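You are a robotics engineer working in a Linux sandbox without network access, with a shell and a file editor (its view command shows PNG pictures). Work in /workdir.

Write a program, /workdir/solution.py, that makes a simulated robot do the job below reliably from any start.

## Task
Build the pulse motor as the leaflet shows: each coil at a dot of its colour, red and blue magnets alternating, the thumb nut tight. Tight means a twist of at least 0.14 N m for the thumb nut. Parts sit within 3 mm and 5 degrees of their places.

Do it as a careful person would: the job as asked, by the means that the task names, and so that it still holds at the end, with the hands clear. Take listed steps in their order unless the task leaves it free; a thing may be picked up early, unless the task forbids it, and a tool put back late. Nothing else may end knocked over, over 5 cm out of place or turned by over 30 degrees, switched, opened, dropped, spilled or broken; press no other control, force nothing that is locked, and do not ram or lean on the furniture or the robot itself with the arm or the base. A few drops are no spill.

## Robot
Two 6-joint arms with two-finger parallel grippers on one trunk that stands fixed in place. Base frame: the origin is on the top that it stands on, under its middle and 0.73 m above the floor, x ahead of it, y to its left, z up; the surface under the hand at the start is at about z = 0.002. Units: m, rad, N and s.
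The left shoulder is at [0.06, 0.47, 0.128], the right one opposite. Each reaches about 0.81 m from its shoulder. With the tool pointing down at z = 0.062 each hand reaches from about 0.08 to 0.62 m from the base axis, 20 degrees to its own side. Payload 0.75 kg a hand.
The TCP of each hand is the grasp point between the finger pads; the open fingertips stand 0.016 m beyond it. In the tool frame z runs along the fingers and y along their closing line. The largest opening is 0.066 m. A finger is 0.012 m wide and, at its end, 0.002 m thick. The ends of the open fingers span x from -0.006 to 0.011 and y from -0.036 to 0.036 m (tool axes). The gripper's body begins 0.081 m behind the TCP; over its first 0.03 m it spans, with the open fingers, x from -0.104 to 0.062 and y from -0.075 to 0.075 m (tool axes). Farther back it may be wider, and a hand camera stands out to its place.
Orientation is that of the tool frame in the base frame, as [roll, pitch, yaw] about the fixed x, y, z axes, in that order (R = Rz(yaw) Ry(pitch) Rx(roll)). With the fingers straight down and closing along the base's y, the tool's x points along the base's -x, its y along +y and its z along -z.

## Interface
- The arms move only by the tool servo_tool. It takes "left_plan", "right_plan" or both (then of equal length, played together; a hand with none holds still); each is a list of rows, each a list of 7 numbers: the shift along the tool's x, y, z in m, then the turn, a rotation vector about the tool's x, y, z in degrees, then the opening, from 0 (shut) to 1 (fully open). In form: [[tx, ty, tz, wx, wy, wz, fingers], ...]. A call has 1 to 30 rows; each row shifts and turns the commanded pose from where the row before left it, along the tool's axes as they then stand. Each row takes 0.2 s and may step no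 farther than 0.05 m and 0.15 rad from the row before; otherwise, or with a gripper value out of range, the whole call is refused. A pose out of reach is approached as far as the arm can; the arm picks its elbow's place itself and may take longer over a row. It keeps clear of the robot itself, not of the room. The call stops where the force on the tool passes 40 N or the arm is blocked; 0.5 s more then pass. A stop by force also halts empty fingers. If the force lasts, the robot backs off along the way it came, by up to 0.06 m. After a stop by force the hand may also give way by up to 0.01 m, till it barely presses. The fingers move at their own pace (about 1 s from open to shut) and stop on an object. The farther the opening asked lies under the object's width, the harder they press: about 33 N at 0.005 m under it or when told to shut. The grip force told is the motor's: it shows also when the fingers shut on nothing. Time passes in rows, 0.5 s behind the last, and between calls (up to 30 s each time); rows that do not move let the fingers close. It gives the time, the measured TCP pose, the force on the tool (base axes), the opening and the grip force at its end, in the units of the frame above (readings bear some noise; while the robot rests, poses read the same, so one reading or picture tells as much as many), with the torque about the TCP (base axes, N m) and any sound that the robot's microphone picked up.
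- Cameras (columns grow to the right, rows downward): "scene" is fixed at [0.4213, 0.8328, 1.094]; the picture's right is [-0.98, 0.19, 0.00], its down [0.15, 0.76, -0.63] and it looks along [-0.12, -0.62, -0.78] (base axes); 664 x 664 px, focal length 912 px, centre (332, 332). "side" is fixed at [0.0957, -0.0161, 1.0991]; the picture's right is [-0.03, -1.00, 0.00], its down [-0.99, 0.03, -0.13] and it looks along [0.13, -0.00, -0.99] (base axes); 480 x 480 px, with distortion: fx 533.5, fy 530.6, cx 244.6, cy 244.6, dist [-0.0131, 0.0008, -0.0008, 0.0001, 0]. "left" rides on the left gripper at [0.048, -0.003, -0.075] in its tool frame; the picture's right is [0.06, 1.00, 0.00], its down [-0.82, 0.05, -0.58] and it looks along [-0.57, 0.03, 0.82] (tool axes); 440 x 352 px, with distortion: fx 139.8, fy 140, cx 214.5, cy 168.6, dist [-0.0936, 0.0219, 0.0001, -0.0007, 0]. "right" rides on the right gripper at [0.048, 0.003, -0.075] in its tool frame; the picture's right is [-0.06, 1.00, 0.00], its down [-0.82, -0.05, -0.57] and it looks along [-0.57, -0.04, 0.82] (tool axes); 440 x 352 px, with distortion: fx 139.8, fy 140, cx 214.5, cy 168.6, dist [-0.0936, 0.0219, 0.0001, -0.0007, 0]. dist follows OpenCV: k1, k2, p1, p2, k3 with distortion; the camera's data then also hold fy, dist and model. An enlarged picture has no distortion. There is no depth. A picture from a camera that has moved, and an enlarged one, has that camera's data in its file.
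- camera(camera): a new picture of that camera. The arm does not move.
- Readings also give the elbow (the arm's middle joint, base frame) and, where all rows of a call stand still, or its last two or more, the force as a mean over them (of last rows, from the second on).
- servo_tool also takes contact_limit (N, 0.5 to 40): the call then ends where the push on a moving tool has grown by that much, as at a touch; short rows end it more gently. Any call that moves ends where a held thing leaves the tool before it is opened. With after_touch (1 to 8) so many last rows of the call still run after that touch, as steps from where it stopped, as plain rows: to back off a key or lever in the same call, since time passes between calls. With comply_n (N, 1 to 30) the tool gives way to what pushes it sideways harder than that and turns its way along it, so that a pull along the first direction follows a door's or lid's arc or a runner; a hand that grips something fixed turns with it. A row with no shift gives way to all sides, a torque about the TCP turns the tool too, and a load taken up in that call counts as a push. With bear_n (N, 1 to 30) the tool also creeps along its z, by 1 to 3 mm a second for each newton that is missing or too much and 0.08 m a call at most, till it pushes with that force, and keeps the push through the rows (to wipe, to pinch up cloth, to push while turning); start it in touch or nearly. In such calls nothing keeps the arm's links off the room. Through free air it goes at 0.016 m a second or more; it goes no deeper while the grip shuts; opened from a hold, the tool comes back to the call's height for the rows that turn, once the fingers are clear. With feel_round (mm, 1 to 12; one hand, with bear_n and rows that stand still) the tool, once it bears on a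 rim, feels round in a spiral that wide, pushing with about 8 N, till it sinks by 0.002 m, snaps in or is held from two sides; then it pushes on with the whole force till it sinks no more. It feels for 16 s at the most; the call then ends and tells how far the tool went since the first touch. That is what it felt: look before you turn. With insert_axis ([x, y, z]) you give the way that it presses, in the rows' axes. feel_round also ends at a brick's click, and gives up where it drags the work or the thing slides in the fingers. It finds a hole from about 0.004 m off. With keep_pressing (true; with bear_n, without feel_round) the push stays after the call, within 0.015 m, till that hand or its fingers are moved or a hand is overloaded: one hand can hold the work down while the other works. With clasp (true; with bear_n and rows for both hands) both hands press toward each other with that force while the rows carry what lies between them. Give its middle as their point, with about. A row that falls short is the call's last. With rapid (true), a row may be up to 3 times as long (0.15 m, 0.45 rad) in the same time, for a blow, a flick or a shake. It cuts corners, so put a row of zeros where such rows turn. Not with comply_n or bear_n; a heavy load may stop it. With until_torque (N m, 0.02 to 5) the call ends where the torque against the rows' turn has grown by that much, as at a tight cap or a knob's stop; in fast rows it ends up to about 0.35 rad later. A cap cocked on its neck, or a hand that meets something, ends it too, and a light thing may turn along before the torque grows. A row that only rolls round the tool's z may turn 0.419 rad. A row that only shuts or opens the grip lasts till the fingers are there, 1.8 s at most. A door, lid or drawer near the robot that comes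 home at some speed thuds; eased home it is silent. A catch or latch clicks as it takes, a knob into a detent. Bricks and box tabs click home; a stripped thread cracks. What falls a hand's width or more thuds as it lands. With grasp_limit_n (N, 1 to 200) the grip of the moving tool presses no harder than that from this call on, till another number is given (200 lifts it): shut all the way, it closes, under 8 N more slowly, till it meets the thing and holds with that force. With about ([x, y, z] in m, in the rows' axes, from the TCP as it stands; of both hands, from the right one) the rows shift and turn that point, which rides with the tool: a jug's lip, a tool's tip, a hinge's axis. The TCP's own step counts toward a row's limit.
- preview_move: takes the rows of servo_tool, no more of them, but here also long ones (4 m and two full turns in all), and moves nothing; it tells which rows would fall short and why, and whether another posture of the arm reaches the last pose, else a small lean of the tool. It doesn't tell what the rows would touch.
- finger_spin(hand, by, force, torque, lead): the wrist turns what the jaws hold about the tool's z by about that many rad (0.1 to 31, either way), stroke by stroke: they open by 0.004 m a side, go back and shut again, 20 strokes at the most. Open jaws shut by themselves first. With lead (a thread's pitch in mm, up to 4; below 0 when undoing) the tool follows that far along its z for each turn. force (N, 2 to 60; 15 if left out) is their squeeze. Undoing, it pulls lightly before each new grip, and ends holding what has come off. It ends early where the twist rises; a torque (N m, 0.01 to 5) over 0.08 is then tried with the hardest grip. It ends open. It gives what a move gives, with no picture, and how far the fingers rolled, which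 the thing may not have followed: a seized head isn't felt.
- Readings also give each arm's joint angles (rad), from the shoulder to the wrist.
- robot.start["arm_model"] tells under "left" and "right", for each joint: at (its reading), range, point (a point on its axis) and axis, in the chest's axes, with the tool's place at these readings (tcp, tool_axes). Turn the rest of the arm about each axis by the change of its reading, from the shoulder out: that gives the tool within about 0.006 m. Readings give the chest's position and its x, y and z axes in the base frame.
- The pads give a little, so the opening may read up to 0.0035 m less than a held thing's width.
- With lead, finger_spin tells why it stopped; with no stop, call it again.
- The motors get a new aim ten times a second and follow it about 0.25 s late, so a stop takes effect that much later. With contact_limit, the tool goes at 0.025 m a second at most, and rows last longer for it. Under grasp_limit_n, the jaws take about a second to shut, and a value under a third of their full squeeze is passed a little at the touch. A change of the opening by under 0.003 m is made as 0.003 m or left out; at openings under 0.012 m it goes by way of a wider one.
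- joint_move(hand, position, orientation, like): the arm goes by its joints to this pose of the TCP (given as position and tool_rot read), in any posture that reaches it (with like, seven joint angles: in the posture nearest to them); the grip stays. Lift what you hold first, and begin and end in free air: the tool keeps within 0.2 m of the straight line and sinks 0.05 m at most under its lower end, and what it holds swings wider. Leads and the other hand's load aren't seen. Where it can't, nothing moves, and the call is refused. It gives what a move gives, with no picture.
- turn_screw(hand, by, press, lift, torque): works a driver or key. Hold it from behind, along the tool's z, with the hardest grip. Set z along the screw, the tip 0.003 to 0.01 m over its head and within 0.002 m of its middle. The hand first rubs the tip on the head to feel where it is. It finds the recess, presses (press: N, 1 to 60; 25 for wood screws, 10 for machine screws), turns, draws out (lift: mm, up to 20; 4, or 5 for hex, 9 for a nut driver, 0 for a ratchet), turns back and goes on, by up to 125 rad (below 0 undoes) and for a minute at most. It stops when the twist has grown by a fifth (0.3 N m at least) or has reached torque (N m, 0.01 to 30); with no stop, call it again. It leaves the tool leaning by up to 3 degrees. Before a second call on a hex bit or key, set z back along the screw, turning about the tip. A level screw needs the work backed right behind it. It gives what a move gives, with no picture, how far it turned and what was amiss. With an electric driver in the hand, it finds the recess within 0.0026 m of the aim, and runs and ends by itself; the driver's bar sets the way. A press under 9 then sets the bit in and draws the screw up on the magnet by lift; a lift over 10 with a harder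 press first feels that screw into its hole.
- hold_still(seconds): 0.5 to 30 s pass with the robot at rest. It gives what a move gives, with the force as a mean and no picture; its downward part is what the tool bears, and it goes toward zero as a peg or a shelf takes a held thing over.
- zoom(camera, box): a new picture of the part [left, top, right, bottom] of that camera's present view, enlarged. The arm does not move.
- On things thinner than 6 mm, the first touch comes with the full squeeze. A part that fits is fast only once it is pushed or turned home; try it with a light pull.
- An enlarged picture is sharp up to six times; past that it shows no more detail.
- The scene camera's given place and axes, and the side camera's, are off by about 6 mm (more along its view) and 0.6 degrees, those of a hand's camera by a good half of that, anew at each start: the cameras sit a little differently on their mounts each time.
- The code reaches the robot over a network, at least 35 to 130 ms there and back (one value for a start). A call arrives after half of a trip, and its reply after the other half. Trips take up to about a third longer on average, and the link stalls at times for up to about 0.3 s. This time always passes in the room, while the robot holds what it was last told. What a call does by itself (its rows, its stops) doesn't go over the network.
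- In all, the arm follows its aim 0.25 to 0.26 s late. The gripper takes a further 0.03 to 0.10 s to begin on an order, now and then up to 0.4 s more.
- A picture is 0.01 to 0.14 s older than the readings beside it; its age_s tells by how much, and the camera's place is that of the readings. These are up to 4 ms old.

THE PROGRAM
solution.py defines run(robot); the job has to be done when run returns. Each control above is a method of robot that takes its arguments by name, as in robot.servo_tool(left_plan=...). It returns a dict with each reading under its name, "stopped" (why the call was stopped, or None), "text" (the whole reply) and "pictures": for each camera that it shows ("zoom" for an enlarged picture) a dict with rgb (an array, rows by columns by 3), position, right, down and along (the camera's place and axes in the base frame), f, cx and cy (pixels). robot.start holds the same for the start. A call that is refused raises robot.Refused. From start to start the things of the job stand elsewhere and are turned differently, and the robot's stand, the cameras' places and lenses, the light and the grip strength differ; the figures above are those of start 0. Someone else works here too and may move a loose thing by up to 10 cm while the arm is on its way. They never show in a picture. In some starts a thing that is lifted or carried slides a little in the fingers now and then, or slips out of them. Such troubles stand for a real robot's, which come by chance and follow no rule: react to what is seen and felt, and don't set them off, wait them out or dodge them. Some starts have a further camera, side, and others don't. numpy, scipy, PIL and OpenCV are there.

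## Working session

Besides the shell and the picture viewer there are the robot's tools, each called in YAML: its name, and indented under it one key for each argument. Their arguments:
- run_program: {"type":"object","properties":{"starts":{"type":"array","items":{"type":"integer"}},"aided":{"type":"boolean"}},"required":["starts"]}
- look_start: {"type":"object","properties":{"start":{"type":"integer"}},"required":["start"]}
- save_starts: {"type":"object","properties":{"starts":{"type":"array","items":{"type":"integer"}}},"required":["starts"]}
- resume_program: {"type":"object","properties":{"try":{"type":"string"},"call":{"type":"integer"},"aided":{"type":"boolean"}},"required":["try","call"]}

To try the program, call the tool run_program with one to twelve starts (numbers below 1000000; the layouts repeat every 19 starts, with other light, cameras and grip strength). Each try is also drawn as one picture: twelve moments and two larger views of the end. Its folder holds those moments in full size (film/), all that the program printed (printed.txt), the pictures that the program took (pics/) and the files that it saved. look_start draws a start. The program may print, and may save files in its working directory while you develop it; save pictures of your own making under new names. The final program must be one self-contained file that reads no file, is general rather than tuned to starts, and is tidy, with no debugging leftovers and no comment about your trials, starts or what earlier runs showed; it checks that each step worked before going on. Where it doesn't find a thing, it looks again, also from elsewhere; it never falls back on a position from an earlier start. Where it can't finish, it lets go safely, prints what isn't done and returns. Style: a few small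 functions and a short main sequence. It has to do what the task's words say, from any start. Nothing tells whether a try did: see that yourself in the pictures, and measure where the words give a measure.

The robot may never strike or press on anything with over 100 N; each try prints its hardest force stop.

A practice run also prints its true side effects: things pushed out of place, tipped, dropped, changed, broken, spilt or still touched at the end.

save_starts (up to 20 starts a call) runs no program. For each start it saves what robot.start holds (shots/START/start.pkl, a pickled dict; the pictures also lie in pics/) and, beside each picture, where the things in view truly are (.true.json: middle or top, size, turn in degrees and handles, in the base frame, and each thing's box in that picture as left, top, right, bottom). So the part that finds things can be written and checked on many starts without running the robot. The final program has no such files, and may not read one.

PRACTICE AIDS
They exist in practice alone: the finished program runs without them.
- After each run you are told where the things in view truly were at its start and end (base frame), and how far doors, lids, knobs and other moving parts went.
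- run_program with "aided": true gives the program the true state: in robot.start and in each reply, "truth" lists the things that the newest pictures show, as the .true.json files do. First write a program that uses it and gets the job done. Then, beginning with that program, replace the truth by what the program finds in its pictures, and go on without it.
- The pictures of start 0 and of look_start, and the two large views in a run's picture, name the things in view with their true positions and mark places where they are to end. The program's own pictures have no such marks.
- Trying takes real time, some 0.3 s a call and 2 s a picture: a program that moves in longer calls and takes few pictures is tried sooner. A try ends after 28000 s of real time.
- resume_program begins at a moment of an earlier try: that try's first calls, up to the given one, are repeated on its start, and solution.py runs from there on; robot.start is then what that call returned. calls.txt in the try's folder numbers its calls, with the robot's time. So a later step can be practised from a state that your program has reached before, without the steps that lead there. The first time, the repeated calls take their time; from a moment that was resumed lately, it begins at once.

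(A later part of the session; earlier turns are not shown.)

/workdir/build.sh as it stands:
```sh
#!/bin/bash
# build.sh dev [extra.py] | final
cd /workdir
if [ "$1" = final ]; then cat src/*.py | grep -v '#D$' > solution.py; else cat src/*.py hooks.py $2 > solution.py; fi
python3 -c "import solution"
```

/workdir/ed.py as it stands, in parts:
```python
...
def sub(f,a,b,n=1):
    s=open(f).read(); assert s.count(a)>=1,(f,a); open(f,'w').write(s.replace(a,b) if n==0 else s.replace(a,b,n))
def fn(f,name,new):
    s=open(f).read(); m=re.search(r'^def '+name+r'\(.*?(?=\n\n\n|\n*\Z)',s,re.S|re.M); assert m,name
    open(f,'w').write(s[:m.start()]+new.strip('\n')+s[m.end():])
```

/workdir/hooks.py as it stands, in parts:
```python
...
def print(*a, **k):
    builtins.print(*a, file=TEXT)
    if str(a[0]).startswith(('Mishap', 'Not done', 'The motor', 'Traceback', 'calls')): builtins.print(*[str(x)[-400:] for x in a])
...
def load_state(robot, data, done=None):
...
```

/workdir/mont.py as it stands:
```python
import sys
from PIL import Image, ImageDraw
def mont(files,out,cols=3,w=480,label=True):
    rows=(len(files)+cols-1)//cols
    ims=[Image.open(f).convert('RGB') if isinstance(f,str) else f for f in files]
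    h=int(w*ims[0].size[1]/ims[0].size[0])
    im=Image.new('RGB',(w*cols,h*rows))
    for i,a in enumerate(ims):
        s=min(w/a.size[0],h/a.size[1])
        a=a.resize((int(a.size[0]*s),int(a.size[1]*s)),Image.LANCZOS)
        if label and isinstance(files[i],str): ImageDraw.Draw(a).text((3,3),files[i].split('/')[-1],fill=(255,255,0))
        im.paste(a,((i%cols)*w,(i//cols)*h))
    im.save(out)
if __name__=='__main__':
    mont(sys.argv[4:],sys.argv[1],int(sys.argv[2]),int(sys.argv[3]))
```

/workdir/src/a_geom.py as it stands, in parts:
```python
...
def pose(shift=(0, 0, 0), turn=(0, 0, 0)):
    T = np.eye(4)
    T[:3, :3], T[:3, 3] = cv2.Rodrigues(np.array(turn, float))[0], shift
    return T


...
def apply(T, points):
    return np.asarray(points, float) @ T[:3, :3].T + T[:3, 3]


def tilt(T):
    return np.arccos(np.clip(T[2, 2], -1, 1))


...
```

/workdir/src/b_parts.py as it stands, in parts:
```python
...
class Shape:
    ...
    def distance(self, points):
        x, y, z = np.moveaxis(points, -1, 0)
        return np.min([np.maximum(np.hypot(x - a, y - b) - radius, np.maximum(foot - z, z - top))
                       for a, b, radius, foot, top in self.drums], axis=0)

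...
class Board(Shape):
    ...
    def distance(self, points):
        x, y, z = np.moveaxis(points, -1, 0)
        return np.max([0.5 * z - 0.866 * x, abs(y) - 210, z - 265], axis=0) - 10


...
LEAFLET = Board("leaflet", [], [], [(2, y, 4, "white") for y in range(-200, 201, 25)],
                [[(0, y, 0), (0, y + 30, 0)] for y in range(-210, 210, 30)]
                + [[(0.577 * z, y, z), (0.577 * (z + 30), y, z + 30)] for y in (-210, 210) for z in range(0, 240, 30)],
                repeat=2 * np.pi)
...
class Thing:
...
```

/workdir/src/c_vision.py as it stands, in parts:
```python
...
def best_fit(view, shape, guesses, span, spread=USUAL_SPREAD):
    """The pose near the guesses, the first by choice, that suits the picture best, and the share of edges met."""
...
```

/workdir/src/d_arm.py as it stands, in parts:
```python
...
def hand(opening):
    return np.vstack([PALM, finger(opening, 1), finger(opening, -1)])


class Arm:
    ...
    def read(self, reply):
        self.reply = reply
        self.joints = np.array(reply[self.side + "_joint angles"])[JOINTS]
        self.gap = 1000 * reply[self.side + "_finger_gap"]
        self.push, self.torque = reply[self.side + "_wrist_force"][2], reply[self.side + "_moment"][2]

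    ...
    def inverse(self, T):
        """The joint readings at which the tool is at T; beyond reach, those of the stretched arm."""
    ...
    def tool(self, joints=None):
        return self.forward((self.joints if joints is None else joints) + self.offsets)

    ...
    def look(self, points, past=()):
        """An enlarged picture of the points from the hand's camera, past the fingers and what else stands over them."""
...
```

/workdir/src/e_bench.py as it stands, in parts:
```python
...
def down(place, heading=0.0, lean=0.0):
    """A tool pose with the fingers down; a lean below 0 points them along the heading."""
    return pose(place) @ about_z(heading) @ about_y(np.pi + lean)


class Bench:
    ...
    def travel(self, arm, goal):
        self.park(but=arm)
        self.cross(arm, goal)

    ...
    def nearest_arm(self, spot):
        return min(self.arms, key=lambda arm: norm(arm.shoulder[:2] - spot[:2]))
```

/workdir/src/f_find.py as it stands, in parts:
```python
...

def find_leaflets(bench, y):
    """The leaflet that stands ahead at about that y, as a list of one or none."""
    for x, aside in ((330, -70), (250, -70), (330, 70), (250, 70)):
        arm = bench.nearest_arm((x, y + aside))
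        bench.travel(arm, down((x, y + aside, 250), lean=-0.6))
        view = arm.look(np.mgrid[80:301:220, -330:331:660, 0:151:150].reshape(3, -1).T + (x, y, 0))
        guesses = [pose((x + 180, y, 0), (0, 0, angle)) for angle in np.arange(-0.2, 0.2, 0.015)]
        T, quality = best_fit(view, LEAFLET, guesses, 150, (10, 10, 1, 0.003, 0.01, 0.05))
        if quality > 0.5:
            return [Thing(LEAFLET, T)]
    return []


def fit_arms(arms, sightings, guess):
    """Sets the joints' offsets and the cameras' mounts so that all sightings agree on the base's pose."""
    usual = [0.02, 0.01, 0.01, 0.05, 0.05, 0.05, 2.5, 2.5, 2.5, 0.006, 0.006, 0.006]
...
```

```bash
cd /workdir && cat src/g_hands.py src/h_main.py
```

```text
# ---------------------------------------------------------------- choosing holds

LEANS = [0, -0.2, 0.2, -0.4, 0.4, -0.6, 0.6, -0.75, 0.75, -0.9, 0.9]


@dataclass
class Plan:
    """A part's way in one hand: to a stop on the table, or without one to its seat."""
    cost: float = np.inf
    part: Thing = None
    arm: Arm = None
    held: np.ndarray = None
    stop: np.ndarray = None

    def __lt__(self, other):
        return self.cost < other.cost


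def hold(shape, lean, tips):
    """The pose of a part in the tool's frame: between the pads, the nut on the axis that the wrist turns about."""
    centre = up(PAD[2]) if shape is NUT else pose(PAD)
    return centre @ about_y(np.pi - lean) @ up(-tips - 6 * abs(np.sin(lean)) - PAD[2] * abs(np.cos(lean)))


def best_turn(bench, arm, part, T, held, rise):
    """The cost and the pose of a part at T when it is turned about its axis as suits the hand best."""
    options = []
    for turned in (T @ about_z(angle) for angle in TURNS):
        tool = turned @ inv(held)
        if abs(tool[2, 1]) < 0.2 and apply(tool, PALM)[:, 2].min() > 10:
            leeway = min(arm.leeway(tool), arm.leeway(up(rise) @ tool))
            cost = 4 * max(0, 0.2 - leeway) + 0.05 * abs(arm.inverse(tool) - arm.joints)[5]
            options += [(cost + abs(tool[2, 1]) + 1 + tool[2, 2], turned, tool)] * int(leeway > 0)
    if not options:
        return np.inf, T
    points = hand(part.shape.width(held) + 10)
    room = bench.clearance(np.array([apply(tool, points) for _, _, tool in options]), part)
    cramp = np.where(room > -2.5, 5 / (1 + np.clip(room, 0, 12)) - 8 * np.minimum(room, 0), np.inf)
    costs = [option[0] for option in options] + cramp
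    return costs.min(), options[costs.argmin()][1]


def plan_move(bench, part, start, goal, rise, holds):
    """The cheapest plan that brings a part from one pose to another in one of these holds."""
    best = Plan()
    for held in holds:
        for arm in bench.arms:
            cost = 3 * (np.pi - tilt(held)) + 0.1 * (arm not in bench.out)
            for T, height in ((start, 35), (goal, rise)):
                if cost < best.cost:
                    cost += best_turn(bench, arm, part, T, held, height)[0]
            best = min(best, Plan(cost, part, arm, held))
    return best


def plan_fit(bench, part, start, seat):
    holds = [hold(part.shape, lean, part.shape.grip[1]) for lean in ([0] if part.shape is NUT else LEANS)]
    return plan_move(bench, part, start, bench.seat_pose(seat), seat.mouth + 14, holds)


def plan_stop(bench, part, start, stop):
    """A plan to set a part on the table; where it is hemmed in, it is taken by its upper edge or by its ends."""
    shape = part.shape
    leans = LEANS if tilt(stop) < 1 else [side * lean for lean in (0.7, 0.9, 1.2, 1.57) for side in (1, -1)]
    holds = [hold(shape, lean, min(shape.grip[1], 4)) for lean in leans]
    holds += [held @ shape.flip for held in holds if tilt(stop) > 1]
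    plan = plan_move(bench, part, start, stop, 35, holds)
    if plan.cost > 11:
        by_ends = [pose(PAD, (np.pi / 2, 0, 0)) @ pose((0, out * shape.radius, -shape.height / 2)) for out in (0.5, 1)]
        by_edge = [up(min(5, shape.height - 8)) @ held for held in holds]
        plan = min(plan, plan_move(bench, part, start, stop, 35, by_edge + by_ends))
    return replace(plan, stop=stop)


def stops(bench, part):
    """Poses on the table, standing and then lying, with room for the fingers and where both hands reach best."""
    grid = np.mgrid[120:481:30, -240:241:30, 1:2].reshape(3, -1).T
    grid = grid[bench.clearance(grid[:, None] + (0, 0, 10), part) > part.shape.radius + 22]
    places = tiles_near(np.array([200, 0]), grid)[:30]
    return [pose(place) for place in places] + [part.shape.resting(place, np.pi / 2, heading)
                                                for place in places[::3] for heading in TURNS[::6]]


def plan_relay(bench, part, seat):
    """For a part that no hand can bring to its seat in one go: a plan to stand it, or else lay it, on the table."""
    plans = [Plan()]
    for stop in stops(bench, part):
        lying, upright = tilt(stop) > 1, pose((*Thing(part.shape, stop).middle[:2], 1))
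        if sum((tilt(plan.stop) > 1) == lying for plan in plans[1:]) < 4 and min(plans).cost > 12 * lying:
            plan = plan_stop(bench, part, part.pose, stop)
            if plan.arm:
                rest = plan_stop(bench, part, stop, upright) if lying else plan_fit(bench, part, stop, seat)
                plans += [replace(plan, cost=plan.cost + rest.cost + 3 * lying)] if rest.arm else []
    return min(plans)


# ---------------------------------------------------------------- taking and placing parts

def holds_on(arm):
    return arm.load is not None and arm.gap > arm.load.shape.width(arm.load.pose) - 6


def check_load(arm):
    """Measures how the part lies between the fingers."""
    shape, guess = arm.load.shape, arm.carried().pose
    if not holds_on(arm):
        raise Trouble(f"the {shape.name} is not in the hand")
    view = arm.look(around(guess, min(shape.radius, 22) + 7, -9, shape.height + 4))
    guesses = [arm.tool() @ pose(PAD) @ pose((0, 0, slide), (0, swing, 0)) @ inv(pose(PAD)) @ arm.load.pose
               for slide in (0, -4, 4, 8) for swing in ((0, -0.1, 0.1, -0.2, 0.2) if shape is ROTOR else (0, -0.3, 0.3))]
    T, quality = best_fit(view, shape, guesses, 6, (3, 3, 3, 0.1, 0.1, 0.1))
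    if quality < 0.55:
        raise Trouble(f"the {shape.name} does not show in the hand")
    print('  load', twist(inv(pose(PAD)) @ inv(arm.tool()) @ T @ inv(arm.load.pose) @ pose(PAD)) * [1, 1, 1, 57, 57, 57], round(arm.gap, 1))  #D
    arm.load.pose = inv(arm.tool()) @ T


def reach(bench, arm, part, held):
    """Looks at a part from close above and brings the open fingers down beside it; gives its pose."""
    held = held @ inv(best_turn(bench, arm, part, part.pose, held, 35)[1]) @ part.pose
    width = part.shape.width(held)
    room = bench.clearance(apply(part.pose @ inv(held), hand(width + 10)), part)
    arm.opening = width + float(np.clip(10 + 2 * room, 6, 12))
    bench.travel(arm, up(38 - part.shape.grip[1]) @ part.pose @ inv(held))
    bench.loose.remove(part)
    T = measure(arm, part.shape, heights(part.pose), 9, least=0.55, past=bench.motor)
    if T is None or tilt(inv(part.pose) @ T) > 0.35:
        raise Trouble(f"the {part.shape.name} is not where it was")
    print('  seen', twist(inv(part.pose) @ T) * [1, 1, 1, 57, 57, 57], T[:3, 3])  #D
    part.pose = steadied(T, 0.04)
    grasp = part.pose @ inv(held)
    grasp = up(max(0, part.low + 2 - apply(grasp, hand(arm.opening))[:, 2].min())) @ grasp
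    arm.move(up(1.5) @ grasp, 8)
    if arm.settle(PAD, apply(grasp, PAD)) > 4:
        raise Trouble(f"the fingers do not get down beside the {part.shape.name}")
    print('  at', apply(inv(grasp) @ arm.tool(), PAD) - PAD)  #D
    return grasp


def height_over(arm, goal):
    return (arm.carried().pose - goal)[2, 3]


def sink(arm, goal, height):
    """Eases the held part down over the goal, pressing lightly at most; gives whether it got below that height."""
    behind = 0
    while height_over(arm, goal) > height and behind < (15 if arm.push < 10 else 6):
        before = height_over(arm, goal)
        arm.nudge(arm.load.pose[:3, 3], goal[:3, 3] + (0, 0, before - 3))
        behind = max(0, behind + 2.4 - (before - height_over(arm, goal)))
        print('   sink', apply(arm.tool(), arm.load.pose[:3, 3]) - goal[:3, 3], arm.reply[arm.side + '_wrist_force'])  #D
    return height_over(arm, goal) <= height


def hover(bench, arm, T, height):
    """Holds the part at a height over a pose; gives that pose, turned as the part is."""
    cost, goal = best_turn(bench, arm, arm.load, T, arm.load.pose, height)
    if cost == np.inf:
        raise Trouble(f"the {arm.load.shape.name} cannot get there in this hold")
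    bench.travel(arm, up(height) @ goal @ inv(arm.load.pose))
    return goal


def release(bench, arm, part, room):
    """Opens the hand by that much, draws it up and notes where the part then is."""
    grasp, arm.load = arm.tool(), None
    arm.fingers(part.shape.width(inv(grasp) @ part.pose) + room)
    arm.move(up(35) @ grasp, 12)
    T = measure(arm, part.shape, heights(part.pose), 6, least=0.5)
    if T is None:
        raise Trouble(f"the {part.shape.name} has not stayed where it was put")
    print('  placed', twist(inv(part.pose) @ T) * [1, 1, 1, 57, 57, 57], 'tilt %.1f' % np.degrees(tilt(T)))  #D
    part.pose = steadied(T, 0.04)
    bench.loose.append(part)


def lower(bench, arm, goal):
    """Stands the held part down at a pose just below it."""
    arm.move(up(3) @ goal @ inv(arm.load.pose), 6)
    sink(arm, goal, -4)
    release(bench, arm, arm.carried(), 14)


def take(bench, plan):
    """Grasps a part and lifts it a little; puts it back if it slides too far in the fingers."""
    arm, part, grasp = plan.arm, plan.part, reach(bench, plan.arm, plan.part, plan.held)
    arm.fingers(0)
    arm.load = Thing(part.shape, inv(grasp) @ part.pose)
    arm.move(up(15) @ grasp, 8)
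    check_load(arm)
    if norm(apply(grasp, arm.load.middle) - part.middle) > 6:
        lower(bench, arm, part.pose)
        raise Trouble(f"the {part.shape.name} slid in the fingers")


def set_down(bench, arm, stop):
    goal = hover(bench, arm, stop, 25)
    with suppress(Trouble):
        check_load(arm)
    lower(bench, arm, goal)


def present(bench, arm, seat):
    """Holds the part just over the mouth of its seat; gives the pose in which it is to end."""
    sight(bench, arm)
    goal, host = hover(bench, arm, bench.seat_pose(seat), seat.mouth + 14), bench.motor[-1]
    if seat.shape is NUT:
        back = -STROKE - arm.wound()
        arm.roll(back)
        goal = goal @ about_z(-back)
    T = measure(arm, host.shape, [host.pose], 4, least=0.35)
    print('  again', None if T is None else twist(inv(host.pose) @ T) * [1, 1, 1, 57, 57, 57], None if T is None else apply(T, seat.place) - goal[:3, 3])  #D
    if T is None or norm((apply(T, seat.place) - goal[:3, 3])[:2]) > 4:
        raise Trouble(f"the {host.shape.name} has moved")
    goal[:3, 3] = apply(T, seat.place)
    check_load(arm)
    arm.move(up(seat.mouth + 3) @ goal @ inv(arm.load.pose), 3)
    return goal


def put(bench, arm, seat):
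    """Slides the held part home and lets go of it."""
    goal = present(bench, arm, seat)
    if not sink(arm, goal, seat.mouth - 5):
        raise Trouble(f"the {seat.shape.name} does not slide on")
    arm.move(up(-2) @ goal @ inv(arm.load.pose), 6)
    if not sink(arm, goal, 1.5) and height_over(arm, goal) > 4:
        raise Trouble(f"the {seat.shape.name} does not go home")
    release(bench, arm, arm.carried(), 10 if any(seat.place[:2]) else 18)


# ---------------------------------------------------------------- the thumb nut

STROKE, SNUG, TIGHT, WELL_TIGHT = 2.85, 0.08, 0.16, 0.22  # half a stroke of the wrist; twists in N m


def start_nut(bench, arm, seat):
    """Sets the held nut on the shaft, gives it a first turn and lets go of it."""
    goal = present(bench, arm, seat)
    arm.settle(arm.load.pose[:3, 3], apply(goal, (0, 0, seat.mouth + 3)))
    if not sink(arm, goal, seat.mouth - 0.5) and height_over(arm, goal) > seat.mouth + 3:
        raise Trouble("the thumb nut does not get down to the thread")
    nut, arm.load = arm.carried(), None
    arm.roll(2 * STROKE, 0.2, until_torque=SNUG)
    arm.move(arm.tool())
    release(bench, arm, nut, 14)


def regrip(arm, nut, held):
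    """Winds the open hand back and shuts it on the nut; gives the torque that the wrist's own friction showed."""
    arm.fingers(NUT.grip[0] + 14)
    arm.roll(-STROKE - 0.05 - arm.wound())
    nut.pose = measure(arm, NUT, heights(level(nut.pose)), 6)
    if nut.pose is None:
        raise Trouble("the thumb nut is not where it was")
    grasp = level(arm.tool() @ held)
    grasp[:3, 3] = nut.pose[:3, 3]
    arm.move(grasp @ inv(held))
    arm.settle(held[:3, 3], nut.pose[:3, 3], 0.7)
    print('  grip off', apply(inv(arm.tool()), nut.pose[:3, 3]) - held[:3, 3], [(t['centre'][:2], t.get('turn_deg', t.get('yaw'))) for t in arm.robot.__dict__.get('truth', []) if t['name'] == 'stator base'])  #D
    arm.roll(0.05)
    friction = arm.torque
    arm.fingers(0)
    return friction


def tighten(bench, nut, seat):
    """Runs the nut down stroke by stroke, slowly near the collar, then twists it tight in small steps."""
    plan, frictions, snug = plan_fit(bench, nut, level(nut.pose), seat), [], False
    if not plan.arm:
        raise Trouble("no hand can get at the thumb nut")
    arm = plan.arm
    reach(bench, arm, nut, plan.held)
    for _ in range(12):
        frictions.append(regrip(arm, nut, plan.held))
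        height, twists = (nut.pose - bench.seat_pose(seat))[2, 3], [0]
        print('  nut', apply(inv(bench.seat_pose(seat)), nut.pose[:3, 3]), 'tilt %.1f' % np.degrees(tilt(nut.pose)), 'friction', frictions[-1], 'gap %.1f' % arm.gap, arm.reply[arm.side + '_grasp_force'], 'call', arm.robot.n)  #D
        while snug and height < 3.5 and len(twists) < 9 and twists[-1] < WELL_TIGHT:
            arm.roll(0.05)
            twists.append(arm.torque - np.mean(frictions))
            print('  twist %.2f' % twists[-1])  #D
        if max(twists) > TIGHT:
            return release(bench, arm, nut, 14)
        snug = not arm.roll(STROKE - arm.wound(), 0.4 if height > 4.5 else 0.1, until_torque=SNUG)
    raise Trouble("the thumb nut does not get tight")


# ---------------------------------------------------------------- the job

def sits(bench, part, seat):
    """Whether a part is on its seat; the nut may be anywhere along the thread."""
    x, y, z = (part.pose - bench.seat_pose(seat))[:3, 3]
    print('  sits', np.array([x, y, z])) if np.hypot(x, y) < 20 else None  #D
    return np.hypot(x, y) < 6 and -5 < z < (14 if part.shape is NUT else 4) and tilt(part.pose) < 0.2


def advance(bench):
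    """Takes one step toward filling the next seat; gives whether it is filled."""
    seat, arm = bench.to_do[0], next((arm for arm in bench.arms if arm.load), None)
    if arm is None:
        if bench.lacks(seat.shape):
            hunt(bench, seat.shape)
        for part in bench.parts(seat.shape):
            if sits(bench, part, seat):
                if seat.shape is NUT:
                    tighten(bench, part, seat)
                bench.tick_off(part)
                save_state(bench, bench.arms[0].robot, 's%d' % len(bench.done))  #D
                return True
        arm = fetch(bench, seat)
    if arm.load:
        (start_nut if seat.shape is NUT else put)(bench, arm, seat)
    return False


def fetch(bench, seat):
    """Takes a part for the seat, and sets it down again if it needs another hold; gives the arm used."""
    on_motor = [part for part in bench.parts(seat.shape) if part.low > PLATE - 4]
    parts = on_motor or bench.parts(seat.shape)
    plan = min([plan_fit(bench, part, part.pose, seat) for part in parts], default=Plan())
    if plan.cost > 7:
        plan = min([plan] + [plan_relay(bench, part, seat) for part in parts])
    if not plan.arm:
        bench.loose = [thing for thing in bench.loose if thing not in parts]
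        raise Trouble(f"no {seat.shape.name} is to be seen where a hand can get at it")
    print(seat.shape.name, 'cost %.1f' % plan.cost, plan.arm.side, 'lean %.0f' % (180 - np.degrees(tilt(plan.held))), None if plan.stop is None else plan.stop[:3, 2:].T.ravel(), 'call', plan.arm.robot.n)  #D
    take(bench, plan)
    if plan.stop is not None:
        set_down(bench, plan.arm, plan.stop)
    return plan.arm


def recover(bench, let_go):
    """After a mishap: lifts the hands clear and, if asked to let go, sets what they still hold on the table."""
    for arm in bench.out:
        arm.fingers(arm.opening)
        if not holds_on(arm):
            arm.load = None
            arm.fingers(arm.opening or arm.gap + 14)
        arm.move(up(max(0, CRUISE - apply(arm.tool(), arm.body())[:, 2].min())) @ arm.tool(), 12)
        if arm.load and let_go:
            set_down(bench, arm, min(stops(bench, arm.load),
                                     key=lambda T: best_turn(bench, arm, arm.load, T, arm.load.pose, 25)[0] + 5 * tilt(T)))


def persist(bench, step):
    """Repeats a step till it is done, recovering from mishaps on the way; gives whether it got done."""
    mishaps, upset = 0, False
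    for _ in range(20):
        try:
            if upset:
                recover(bench, let_go=mishaps % 3 == 0)
            upset = False
            if step(bench):
                return True
        except Trouble as trouble:
            print(f"Mishap: {trouble}.")
            print('   at call', bench.arms[0].robot.n); bench.arms[0].robot.camera(camera='scene'); save_state(bench, bench.arms[0].robot, 't%d' % bench.arms[0].robot.n)  #D
            mishaps, upset = mishaps + 1, True
            if mishaps == 8:
                break
    return False


def withdraw(bench):
    recover(bench, let_go=True)
    bench.park()
    return True


def run(robot):
    bench = Bench(robot)
    going = persist(bench, get_bearings)
    save_state(bench, robot, 's0')  #D
    while going and bench.to_do:
        going = persist(bench, advance)
    persist(bench, withdraw)
    print(f"Not done: {', '.join(seat.shape.name for seat in bench.to_do)}." if bench.to_do else "The motor is built.")
```

```bash
cd /workdir && cat hooks.py x_drop.py && cat sh.py dev.py && ls && ls runs* | tail -30
```

```text
# ======== development hooks
import pickle, time, traceback, io, builtins
from PIL import Image
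np.set_printoptions(precision=2, suppress=True, linewidth=200)
LOG = []
TEXT = io.StringIO()
def print(*a, **k):
    builtins.print(*a, file=TEXT)
    if str(a[0]).startswith(('Mishap', 'Not done', 'The motor', 'Traceback', 'calls')): builtins.print(*[str(x)[-400:] for x in a])
_View = View.__init__
def _vinit(self, picture, camera, screens=()):
    _View(self, picture, camera, screens)
    b = io.BytesIO(); Image.fromarray(picture['rgb']).save(b, 'PNG', compress_level=3)
    self.entry = dict(png=b.getvalue(), f=picture['f'], cx=picture['cx'], cy=picture['cy'], camera=camera, screens=screens, fits=[])
    self.number = len(LOG); LOG.append(self.entry)
View.__init__ = _vinit
def _note(view, shape, guess, T, q):
    view.entry['fits'].append((dict(vars(shape)), guess, T, q))
    print('   [pic %d %s q %.2f c %.2f]' % (view.number, shape.name, q, colour_share(view, shape, T, np.zeros((1, 3)))[0]))
View.note = _note
class Spy:
    def __init__(s, robot): s._r = robot; s.n = 0; s.last = robot.start; s.real = 0
    def __getattr__(s, name):
        f = getattr(s._r, name)
        if name in ('start', 'Refused'): return f
        def g(**k):
            t = time.time(); r = f(**k); s.n += 1; s.real += time.time() - t
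            if 't' in r: s.last = r
            if r.get('truth'): s.truth = r['truth']
            text = [l for l in r['text'].split('\n') if l and not l.startswith(('left', 'right', 'chest', 't:'))]
            if name not in ('zoom', 'camera') and text: print('   <%d %s %s>' % (s.n, name, ' | '.join(text)[:600]))
            F = max([norm(r.get(side + '_wrist_force', [0])) for side in ('left', 'right')])
            if F > 25: print('   FORCE', s.n, r['left_wrist_force'], r['right_wrist_force'])
            return r
        return g
def dev_run(robot, main):
    spy = Spy(robot); t = time.time()
    try: main(spy)
    except Exception: print(traceback.format_exc())
    finally:
        print('calls', spy.n, 'pics', len(LOG), 'sim t', spy.last.get('t'), 'real', round(time.time() - t), 'in calls', round(spy.real))
        pickle.dump(LOG, open('log.pkl', 'wb')); open('log.txt', 'w').write(TEXT.getvalue())

def save_state(bench, robot, name):
    print('STATE', name, robot.n, robot.last.get('t'))
    A = [{k: (v if k != 'load' or v is None else (v.shape.name, v.pose)) for k, v in vars(a).items() if k not in ('robot', 'reply')} for a in bench.arms]
    for a, x in zip(bench.arms, A): x['reply'] = {k: v for k, v in a.reply.items() if k != 'pictures'}; x['lens'] = dict(a.lens, rgb=np.zeros(a.lens['rgb'].shape[:2] + (0,)))
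    f = lambda L: [(dict(vars(t.shape)), t.pose) for t in L]
    pickle.dump((A, f(bench.fixed), f(bench.loose), f(bench.motor), [a.side for a in bench.out], len(bench.done)), open(name + '.pkl', 'wb'))
def load_state(robot, data, done=None):
    A, fixed, loose, motor, out, *n = pickle.loads(data); done = n[0] if n else done
    N = {s.name: s for s in [seat.shape for seat in SEATS] + [LEAFLET, STANDS]}
    bench = Bench.__new__(Bench); bench.arms = []
    for x in A:
        a = Arm.__new__(Arm); vars(a).update(x); a.robot = robot
        if a.load: a.load = Thing(N[a.load[0]], a.load[1])
        bench.arms.append(a)
    bench.fixed, bench.loose = [[Thing(N[d['name']], T) for d, T in L] for L in (fixed, loose)]
    bench.motor = [Thing((Wheel if d['name'] == 'rotor' else Shape)(**d), T) for d, T in motor]; bench.out = [a for a in bench.arms if a.side in out]
    if done is None: done = 14 - len(bench.loose)
    bench.to_do = SEATS[done:]; bench.done = [(bench.motor[i > 7], SEATS[i]) for i in range(done)]
    bench.asides = cycle([(0, 0), (35, 20), (-35, 20), (0, -40)])
    return bench
_run = run
def run(robot): dev_run(robot, _run)

# ---- drop injection (practice only)
_send = Arm.send; DROPPED = set(); RNG = [None]; BENCH = [None]
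CHANCE = {'spacer': .7, 'coil': .3, 'rotor': .4, 'magnet': .6, 'collar': 1.2, 'nut': 1.2}
_binit = Bench.__init__
def _b(self, robot):
    _binit(self, robot); BENCH[0] = self
    RNG[0] = np.random.default_rng(int(abs(robot.start['left_position'][0]) * 1e4) + int(time.time()))
Bench.__init__ = _b
def truth_of(robot, shape):
    return [(np.round(1000 * np.array(t['centre'])).tolist(), t['tilt']) for t in getattr(robot._r, '_none', None) or robot.__dict__.get('truth', []) if all(w in t['name'] for w in shape.name.split())]
def send(self, rows, **options):
    n = len(BENCH[0].done)
    if self.load and self.opening == 0 and len(rows) > 3 and n not in DROPPED and RNG[0].random() < CHANCE[self.load.shape.name.split()[-1]] * min(len(rows), 14) / 40:
        DROPPED.add(n); k = int(RNG[0].integers(1, len(rows)))
        rows = [r[:6] + [(self.gap + 6) / 66 if i >= k else 0] for i, r in enumerate(rows[:k + 2])]
        _send(self, rows); self.aim = None
        self.robot.hold_still(seconds=2); r = self.robot.camera(camera='scene'); a = truth_of(self.robot, self.load.shape)
        self.robot.camera(camera=self.side)
        print('INJECT', self.load.shape.name, 'at', self.tool()[:3, 3].round(), 'base', BENCH[0].motor[0].pose[:2, 3].round(), a, truth_of(self.robot, self.load.shape))
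        raise Trouble('injected drop of the ' + self.load.shape.name)
    return _send(self, rows, **options)
Arm.send = send
# sh.py run:pic[:fit],... -> v/a.png
from dev import *
ims=[]
for a in sys.argv[1:]:
    run,ids=a.split(':'); L=log(run+'/..' if False else run) if False else pickle.load(open(f'runs/{run}/log.pkl','rb'))
    for x in ids.split(','):
        i,*k=map(int,x.split('.')); e=L[i]; f=[e['fits'][k[0]]] if k else sorted(e['fits'],key=lambda f:-f[3])[:1]
        ims.append(draw(V(e),[(Shape(**x[0]),x[2]) for x in f],1,f'{run} {x} '+' '.join('%s %.2f'%(x[0]['name'],x[3]) for x in f)))
mont(ims,'v/a.png',min(4,len(ims)),440)
import pickle,sys,glob,io,itertools,time
for _f in sorted(glob.glob('/workdir/src/*.py')): exec(compile(open(_f).read(),_f,'exec'))
from PIL import Image,ImageDraw
from mont import mont
View.note=lambda v,s,g,T,q:setattr(v,'q',q)
np.set_printoptions(precision=2,suppress=True,linewidth=200)
def V(e):
    rgb=np.array(Image.open(io.BytesIO(e['png'])));v=View(dict(e,rgb=rgb),e['camera'],e['screens']);v.rgb=rgb;return v
def log(run): return pickle.load(open(f'/workdir/runs/{run}/log.pkl','rb'))
def draw(v,items,k=2,text=''):
    rgb=v.rgb.copy();rgb[cv2.morphologyEx(v.open,cv2.MORPH_GRADIENT,np.ones((2,2)))>0]=(0,255,0)
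    im=Image.fromarray(rgb).resize((v.rgb.shape[1]*k,v.rgb.shape[0]*k),Image.BICUBIC);d=ImageDraw.Draw(im)
    for (sh,T),col in zip(items,itertools.cycle([(255,0,255),(0,255,255),(255,255,0),(0,255,0)])):
        for u in (outline(v,sh,T)[1]+.5)*k-.5: d.ellipse([u[0]-1,u[1]-1,u[0]+1,u[1]+1],fill=col)
    d.text((8,8),text,fill=(255,0,0),font_size=14*k);return im
def show(L,ids,out='v/a.png',cols=4,w=440,n=1):
    ims=[]
    for i in ids:
        e=L[i];f=sorted(e['fits'],key=lambda f:-f[3])[:n]
        ims.append(draw(V(e),[(Shape(**x[0]),x[2]) for x in f],2,f'{i} '+' '.join('%s %.2f'%(x[0]['name'],x[3]) for x in f)))
    mont(ims,out,min(cols,len(ims)),w)
if __name__=='__main__': show(log(sys.argv[1]),[int(x) for x in sys.argv[2:]])
ana1.py
ana10.py
ana11.py
ana12.py
ana13.py
ana14.py
ana2.py
ana3.py
ana4.py
ana5.py
ana6.py
ana7.py
ana8.py
ana9.py
bench_fit.py
build.sh
cal5.pkl
dev.py
ds.pkl
ds.py
ed.py
explib.py
hooks.py
ins.py
keep
kin.py
kin5.pkl
lay.py
mkres.py
mont.py
pics
runs
rz.py
sh.py
shots
solution.py
src
start0
t_fit.py
t_geo.py
t_lie.py
t_plan.py
v
vis0.py
x.py
x_body.py
x_drop.py
x_nut.py
x_res.py
013_start4
013_start6
013_start7
014_start10
014_start12
014_start13
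014_start16
014_start17
014_start18
014_start19
014_start9
015_start1
015_start2
015_start3
015_start4
015_start5
015_start6
016_start0
016_start1
016_start11
016_start14
016_start2
016_start3
016_start4
016_start5
016_start7
016_start8
017_start5
018_start4
019_start1
```

```bash
cd /workdir && grep -H "leaflet" runs/016_start*/log.txt | head -50; ls runs/019_start1; cat runs/019_start1/printed.txt | tail; tail -40 runs/019_start1/log.txt; python3 - <<'E'
import json,glob
for s in range(19):
    for f in glob.glob(f'shots/{s}/pics/*scene.true.json')+glob.glob(f'shots/{s}/*scene.true.json'):
        d=json.load(open(f))
        d=d if isinstance(d,list) else d.get('things',d)
        print(s,[(t['name'],[round(1000*x) for x in t.get('centre',t.get('top'))],t.get('turn',t.get('turn_deg',t.get('yaw')))) for t in d if 'leaf' in t['name'] or 'sheet' in t['name']])
E
```

```text
runs/016_start0/log.txt:   [pic 18 leaflet q 0.95 c 1.00]
runs/016_start0/log.txt:   [pic 19 leaflet q 1.00 c 1.00]
runs/016_start0/log.txt:FOUND leaflet [529.49 655.18  -0.04] [ 0. -0. -2.]
runs/016_start0/log.txt:FOUND leaflet [522.11   0.31   3.17] [ 0. -1. -1.]
runs/016_start1/log.txt:   [pic 18 leaflet q 0.90 c 1.00]
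runs/016_start1/log.txt:   [pic 19 leaflet q 0.99 c 1.00]
runs/016_start1/log.txt:FOUND leaflet [467.52 664.19  -0.02] [ 0. -0.  1.]
runs/016_start1/log.txt:FOUND leaflet [471.93  13.82   4.09] [ 0. -1.  1.]
runs/016_start11/log.txt:   [pic 16 leaflet q 0.89 c 1.00]
runs/016_start11/log.txt:   [pic 17 leaflet q 1.00 c 0.97]
runs/016_start11/log.txt:FOUND leaflet [469.87 614.87   0.13] [ 0. -0.  0.]
runs/016_start11/log.txt:FOUND leaflet [495.14 -55.18   3.48] [ 0. -1.  1.]
runs/016_start14/log.txt:   [pic 16 leaflet q 0.88 c 1.00]
runs/016_start14/log.txt:   [pic 17 leaflet q 0.83 c 1.00]
runs/016_start14/log.txt:FOUND leaflet [482.26 604.97  -0.29] [-0.  0. -0.]
runs/016_start14/log.txt:FOUND leaflet [478.85 -31.59   0.04] [-0. -0. -0.]
runs/016_start2/log.txt:   [pic 18 leaflet q 0.97 c 0.99]
runs/016_start2/log.txt:   [pic 19 leaflet q 0.88 c 1.00]
runs/016_start2/log.txt:FOUND leaflet [527.38 596.71   0.14] [-0.  0.  0.]
runs/016_start2/log.txt:FOUND leaflet [537.4  -46.2    0.14] [-0. -0.  0.]
runs/016_start3/log.txt:   [pic 17 leaflet q 0.94 c 1.00]
runs/016_start3/log.txt:   [pic 18 leaflet q 1.00 c 1.00]
runs/016_start3/log.txt:FOUND leaflet [530.14 657.94  -0.03] [-0. -0. -0.]
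runs/016_start3/log.txt:FOUND leaflet [530.14 -55.32   3.34] [ 0. -1. -2.]
runs/016_start4/log.txt:   [pic 18 leaflet q 0.72 c 0.95]
runs/016_start4/log.txt:   [pic 19 leaflet q 1.00 c 1.00]
runs/016_start4/log.txt:FOUND leaflet [658.09 445.36  -0.04] [-0. -0. -1.]
runs/016_start4/log.txt:FOUND leaflet [482.7  -55.26   2.99] [ 0. -1.  0.]
runs/016_start5/log.txt:   [pic 19 leaflet q 0.81 c 1.00]
runs/016_start5/log.txt:   [pic 20 leaflet q 0.87 c 1.00]
runs/016_start5/log.txt:FOUND leaflet [524.34 654.22   0.36] [ 0. -0. -0.]
runs/016_start5/log.txt:FOUND leaflet [516.98   7.08   3.02] [ 0. -1. -0.]
runs/016_start7/log.txt:   [pic 16 leaflet q 0.97 c 0.95]
runs/016_start7/log.txt:   [pic 17 leaflet q 1.00 c 0.96]
runs/016_start7/log.txt:FOUND leaflet [517.55 593.55  -0.01] [-0.  0.  1.]
runs/016_start7/log.txt:FOUND leaflet [530.52  14.91   3.38] [ 0. -1.  1.]
runs/016_start8/log.txt:   [pic 18 leaflet q 0.88 c 1.00]
runs/016_start8/log.txt:   [pic 19 leaflet q 1.00 c 1.00]
runs/016_start8/log.txt:FOUND leaflet [531.72 652.38   0.  ] [-0.  0.  1.]
runs/016_start8/log.txt:FOUND leaflet [529.37  -6.95   1.87] [ 0. -0. -1.]
calls.txt
film
film.png
log.pkl
log.txt
pics
printed.txt
solution.py
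t151.pkl
t230.pkl
t79.pkl
       ~~~~^^^^^^^
  File "solution.py", line 1181, in advance
    hunt(bench, seat.shape)
    ~~~~^^^^^^^^^^^^^^^^^^^
  File "solution.py", line 1332, in hunt
    if n[0] > 3: raise SystemError('enough')
                 ^^^^^^^^^^^^^^^^^^^^^^^^^^^
SystemError: enough

calls 233 pics 108 sim t 1239.2 real 455 in calls 383
   [pic 77 thumb nut q 0.36 c 0.33]
   [pic 80 thumb nut q 0.62 c 0.86]
   [pic 81 thumb nut q 0.44 c 0.43]
   [pic 82 thumb nut q 0.67 c 1.00]
   [pic 83 thumb nut q 0.50 c 0.33]
  found thumb nut [355.45 -17.55  71.66] tilt 96 low 57.4 room 3.1
   [pic 84 thumb nut q 0.33 c 0.00]
   [pic 84 thumb nut q 0.36 c 0.21]
  ends foot 0.33 top 0.36 colour 0.8 of 32.0
  ends [356.62 -19.    77.96] [-0.35  0.93  0.12]
   [pic 87 thumb nut q 0.52 c 0.94]
   [pic 88 thumb nut q 0.58 c 1.00]
   [pic 89 thumb nut q 0.56 c 0.33]
   [pic 90 thumb nut q 0.53 c 0.50]
   [pic 93 thumb nut q 0.47 c 0.67]
Mishap: no thumb nut is to be seen where a hand can get at it.
   at call 229
STATE t230 230 1236.5
Traceback (most recent call last):
  File "solution.py", line 1296, in dev_run
    try: main(spy)
         ~~~~^^^^^
  File "solution.py", line 1337, in <lambda>
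    def run(robot): dev_run(robot, lambda r: body(r, load_state(r, pick(r))))
                                             ~~~~^^^^^^^^^^^^^^^^^^^^^^^^^^^
  File "solution.py", line 1334, in body
    print('The motor step', persist(bench, advance))
                            ~~~~~~~^^^^^^^^^^^^^^^^
  File "solution.py", line 1233, in persist
    if step(bench):
       ~~~~^^^^^^^
  File "solution.py", line 1181, in advance
    hunt(bench, seat.shape)
    ~~~~^^^^^^^^^^^^^^^^^^^
  File "solution.py", line 1332, in hunt
    if n[0] > 3: raise SystemError('enough')
                 ^^^^^^^^^^^^^^^^^^^^^^^^^^^
SystemError: enough

calls 233 pics 108 sim t 1239.2 real 455 in calls 383
0 []
1 [('leaflet', [569, 10, 133], -90.0)]
2 []
3 []
4 []
5 []
6 []
7 [('leaflet', [619, 10, 133], -90.0)]
8 [('leaflet', [625, -10, 133], -91.0)]
9 [('leaflet', [581, 13, 133], -90.0)]
10 [('leaflet', [619, 10, 133], -90.0)]
11 [('leaflet', [579, -59, 133], -90.0)]
12 [('leaflet', [622, 4, 133], -88.0)]
13 [('leaflet', [619, 10, 133], -90.0)]
14 []
15 [('leaflet', [575, -23, 133], -89.0)]
16 []
17 [('leaflet', [625, -31, 133], -90.0)]
18 [('leaflet', [615, 4, 133], -89.0)]
```

```bash
cd /workdir && python3 sh.py 016_start4:18,19 016_start5:19 016_start7:16 016_start14:16,17 016_start1:18 016_start2:19
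```

```text
(no output)
```

View /workdir/v/a.png

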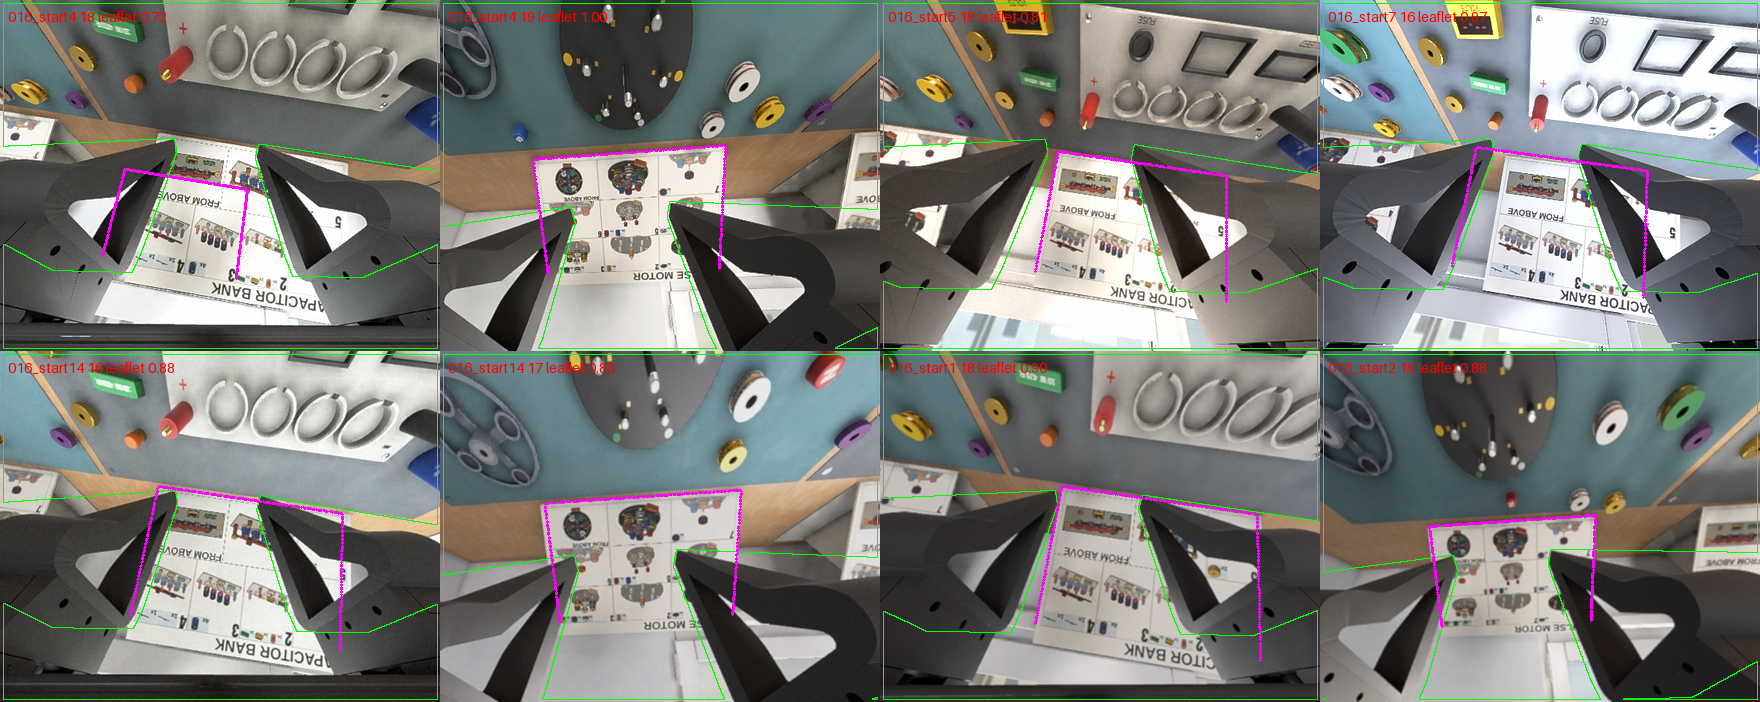

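```bash
cd /workdir && cat ed.py && cat > x.py <<'E'
from dev import *
exec(open('hooks.py').read().split('def save_state')[1].join(['def save_state','']).split('_run = run')[0])
class R: Refused=Exception
b=load_state(R,open('runs/016_start4/s0.pkl','rb').read())
for y in (600,0):
  for x,z in ((330,250),(380,250),(400,250),(420,250),(400,300),(360,300),(330,320)):
    for aside in (-70,70):
        arm=b.nearest_arm((x,y+aside))
        T=down((x,y+aside,z),lean=-0.6); J=np.clip(arm.inverse(T),arm.low,arm.high); U=arm.tool(J)
        cam=U@arm.mount; tip=apply(U,(0,0,16))-cam[:3,3]
        L=Thing(LEAFLET,pose((465,y,0)))
        print(y,x,z,aside,arm.side,U[:3,3],'lean %.2f'%(np.pi-tilt(U)),'tips %.0f'%np.degrees(np.arctan2(tip[0],-tip[2])),'foot %.0f..%.0f'%tuple(np.degrees(np.arctan2(np.array([465,540])-cam[0,3],cam[2,3]))),'room %.0f'%LEAFLET.distance(apply(inv(L.pose)@U,hand(66))).min())
E
python3 x.py
```

```text
import re
def sub(f,a,b,n=1):
    s=open(f).read(); assert s.count(a)>=1,(f,a); open(f,'w').write(s.replace(a,b) if n==0 else s.replace(a,b,n))
def fn(f,name,new):
    s=open(f).read(); m=re.search(r'^def '+name+r'\(.*?(?=\n\n\n|\n*\Z)',s,re.S|re.M); assert m,name
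    open(f,'w').write(s[:m.start()]+new.strip('\n')+s[m.end():])
600 330 250 -70 left [352.89 538.74 157.4 ] lean 0.32 tips 45 foot 40..50 room 150
600 330 250 70 left [331.81 672.29 241.94] lean 0.58 tips 61 foot 38..46 room 210
600 380 250 -70 left [394.37 534.16 198.4 ] lean 0.45 tips 54 foot 31..42 room 134
600 380 250 70 left [380. 670. 250.] lean 0.60 tips 62 foot 31..40 room 173
600 400 250 -70 left [409.23 532.44 218.67] lean 0.51 tips 57 foot 27..39 room 132
600 400 250 70 left [400. 670. 250.] lean 0.60 tips 62 foot 27..38 room 155
600 420 250 -70 left [422.82 530.69 240.96] lean 0.58 tips 61 foot 24..36 room 131
600 420 250 70 left [420. 670. 250.] lean 0.60 tips 62 foot 24..35 room 138
600 400 300 -70 left [412.6  533.33 270.98] lean 0.52 tips 58 foot 23..34 room 155
600 400 300 70 left [400. 670. 300.] lean 0.60 tips 62 foot 24..34 room 180
600 360 300 -70 left [387.58 538.85 233.45] lean 0.41 tips 51 foot 28..39 room 158
600 360 300 70 left [360. 670. 300.] lean 0.60 tips 62 foot 29..38 room 215
600 330 320 -70 left [370.23 545.36 234.89] lean 0.35 tips 47 foot 30..40 room 174
600 330 320 70 left [331.19 671.51 316.71] lean 0.59 tips 62 foot 32..40 room 248
0 330 250 -70 right [330. -70. 250.] lean 0.60 tips 62 foot 37..46 room 216
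0 330 250 70 left [330.  70. 250.] lean 0.60 tips 62 foot 37..46 room 216
0 380 250 -70 right [380. -70. 250.] lean 0.60 tips 62 foot 30..40 room 173
0 380 250 70 left [380.  70. 250.] lean 0.60 tips 62 foot 31..40 room 173
0 400 250 -70 right [400. -70. 250.] lean 0.60 tips 62 foot 27..38 room 155
0 400 250 70 left [400.  70. 250.] lean 0.60 tips 62 foot 27..38 room 155
0 420 250 -70 right [420. -70. 250.] lean 0.60 tips 62 foot 24..35 room 138
0 420 250 70 left [420.  70. 250.] lean 0.60 tips 62 foot 24..35 room 138
0 400 300 -70 right [400. -70. 300.] lean 0.60 tips 62 foot 24..34 room 180
0 400 300 70 left [400.  70. 300.] lean 0.60 tips 62 foot 24..34 room 180
0 360 300 -70 right [360. -70. 300.] lean 0.60 tips 62 foot 29..38 room 215
0 360 300 70 left [360.  70. 300.] lean 0.60 tips 62 foot 29..38 room 215
0 330 320 -70 right [330. -70. 320.] lean 0.60 tips 62 foot 31..39 room 251
0 330 320 70 left [330.  70. 320.] lean 0.60 tips 62 foot 32..40 room 251
```

```bash
cd /workdir && cat > x.py <<'E'
from ed import *
fn('src/f_find.py','find_leaflets','''
def find_leaflets(bench, y):
    """The leaflet that stands along the bench's far side at about that y, as a list of one or none."""
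    fits, place = [], (500, y, 0)
    for x, aside in ((410, -70), (410, 70), (370, 0)):
        arm = bench.nearest_arm((x, y + aside))
        bench.travel(arm, down((x, y + aside, 290), lean=-0.6))
        view = arm.look(np.mgrid[-100:131:230, -330:331:660, 0:151:150].reshape(3, -1).T + place)
        guesses = [pose(place, (0, 0, angle)) for angle in np.arange(-0.2, 0.2, 0.015)]
        fits.append(best_fit(view, LEAFLET, guesses, 120, (10, 10, 1, 0.003, 0.01, 0.05)))
        if fits[-1][1] > 0.8:
            break
    T, quality = max(fits, key=lambda fit: fit[1])
    return [Thing(LEAFLET, T)] if quality > 0.5 else []
''')
sub('src/h_main.py','except Trouble as trouble:','except (Trouble, ValueError, cv2.error) as trouble:')
E
python3 x.py && sed -i "s/^CHANCE = .*/CHANCE = {'spacer': .5, 'coil': .15, 'rotor': .4, 'magnet': .3, 'collar': 1.2, 'nut': 1.5}/" x_drop.py && ./build.sh dev x_drop.py
```

```text
(no output)
```

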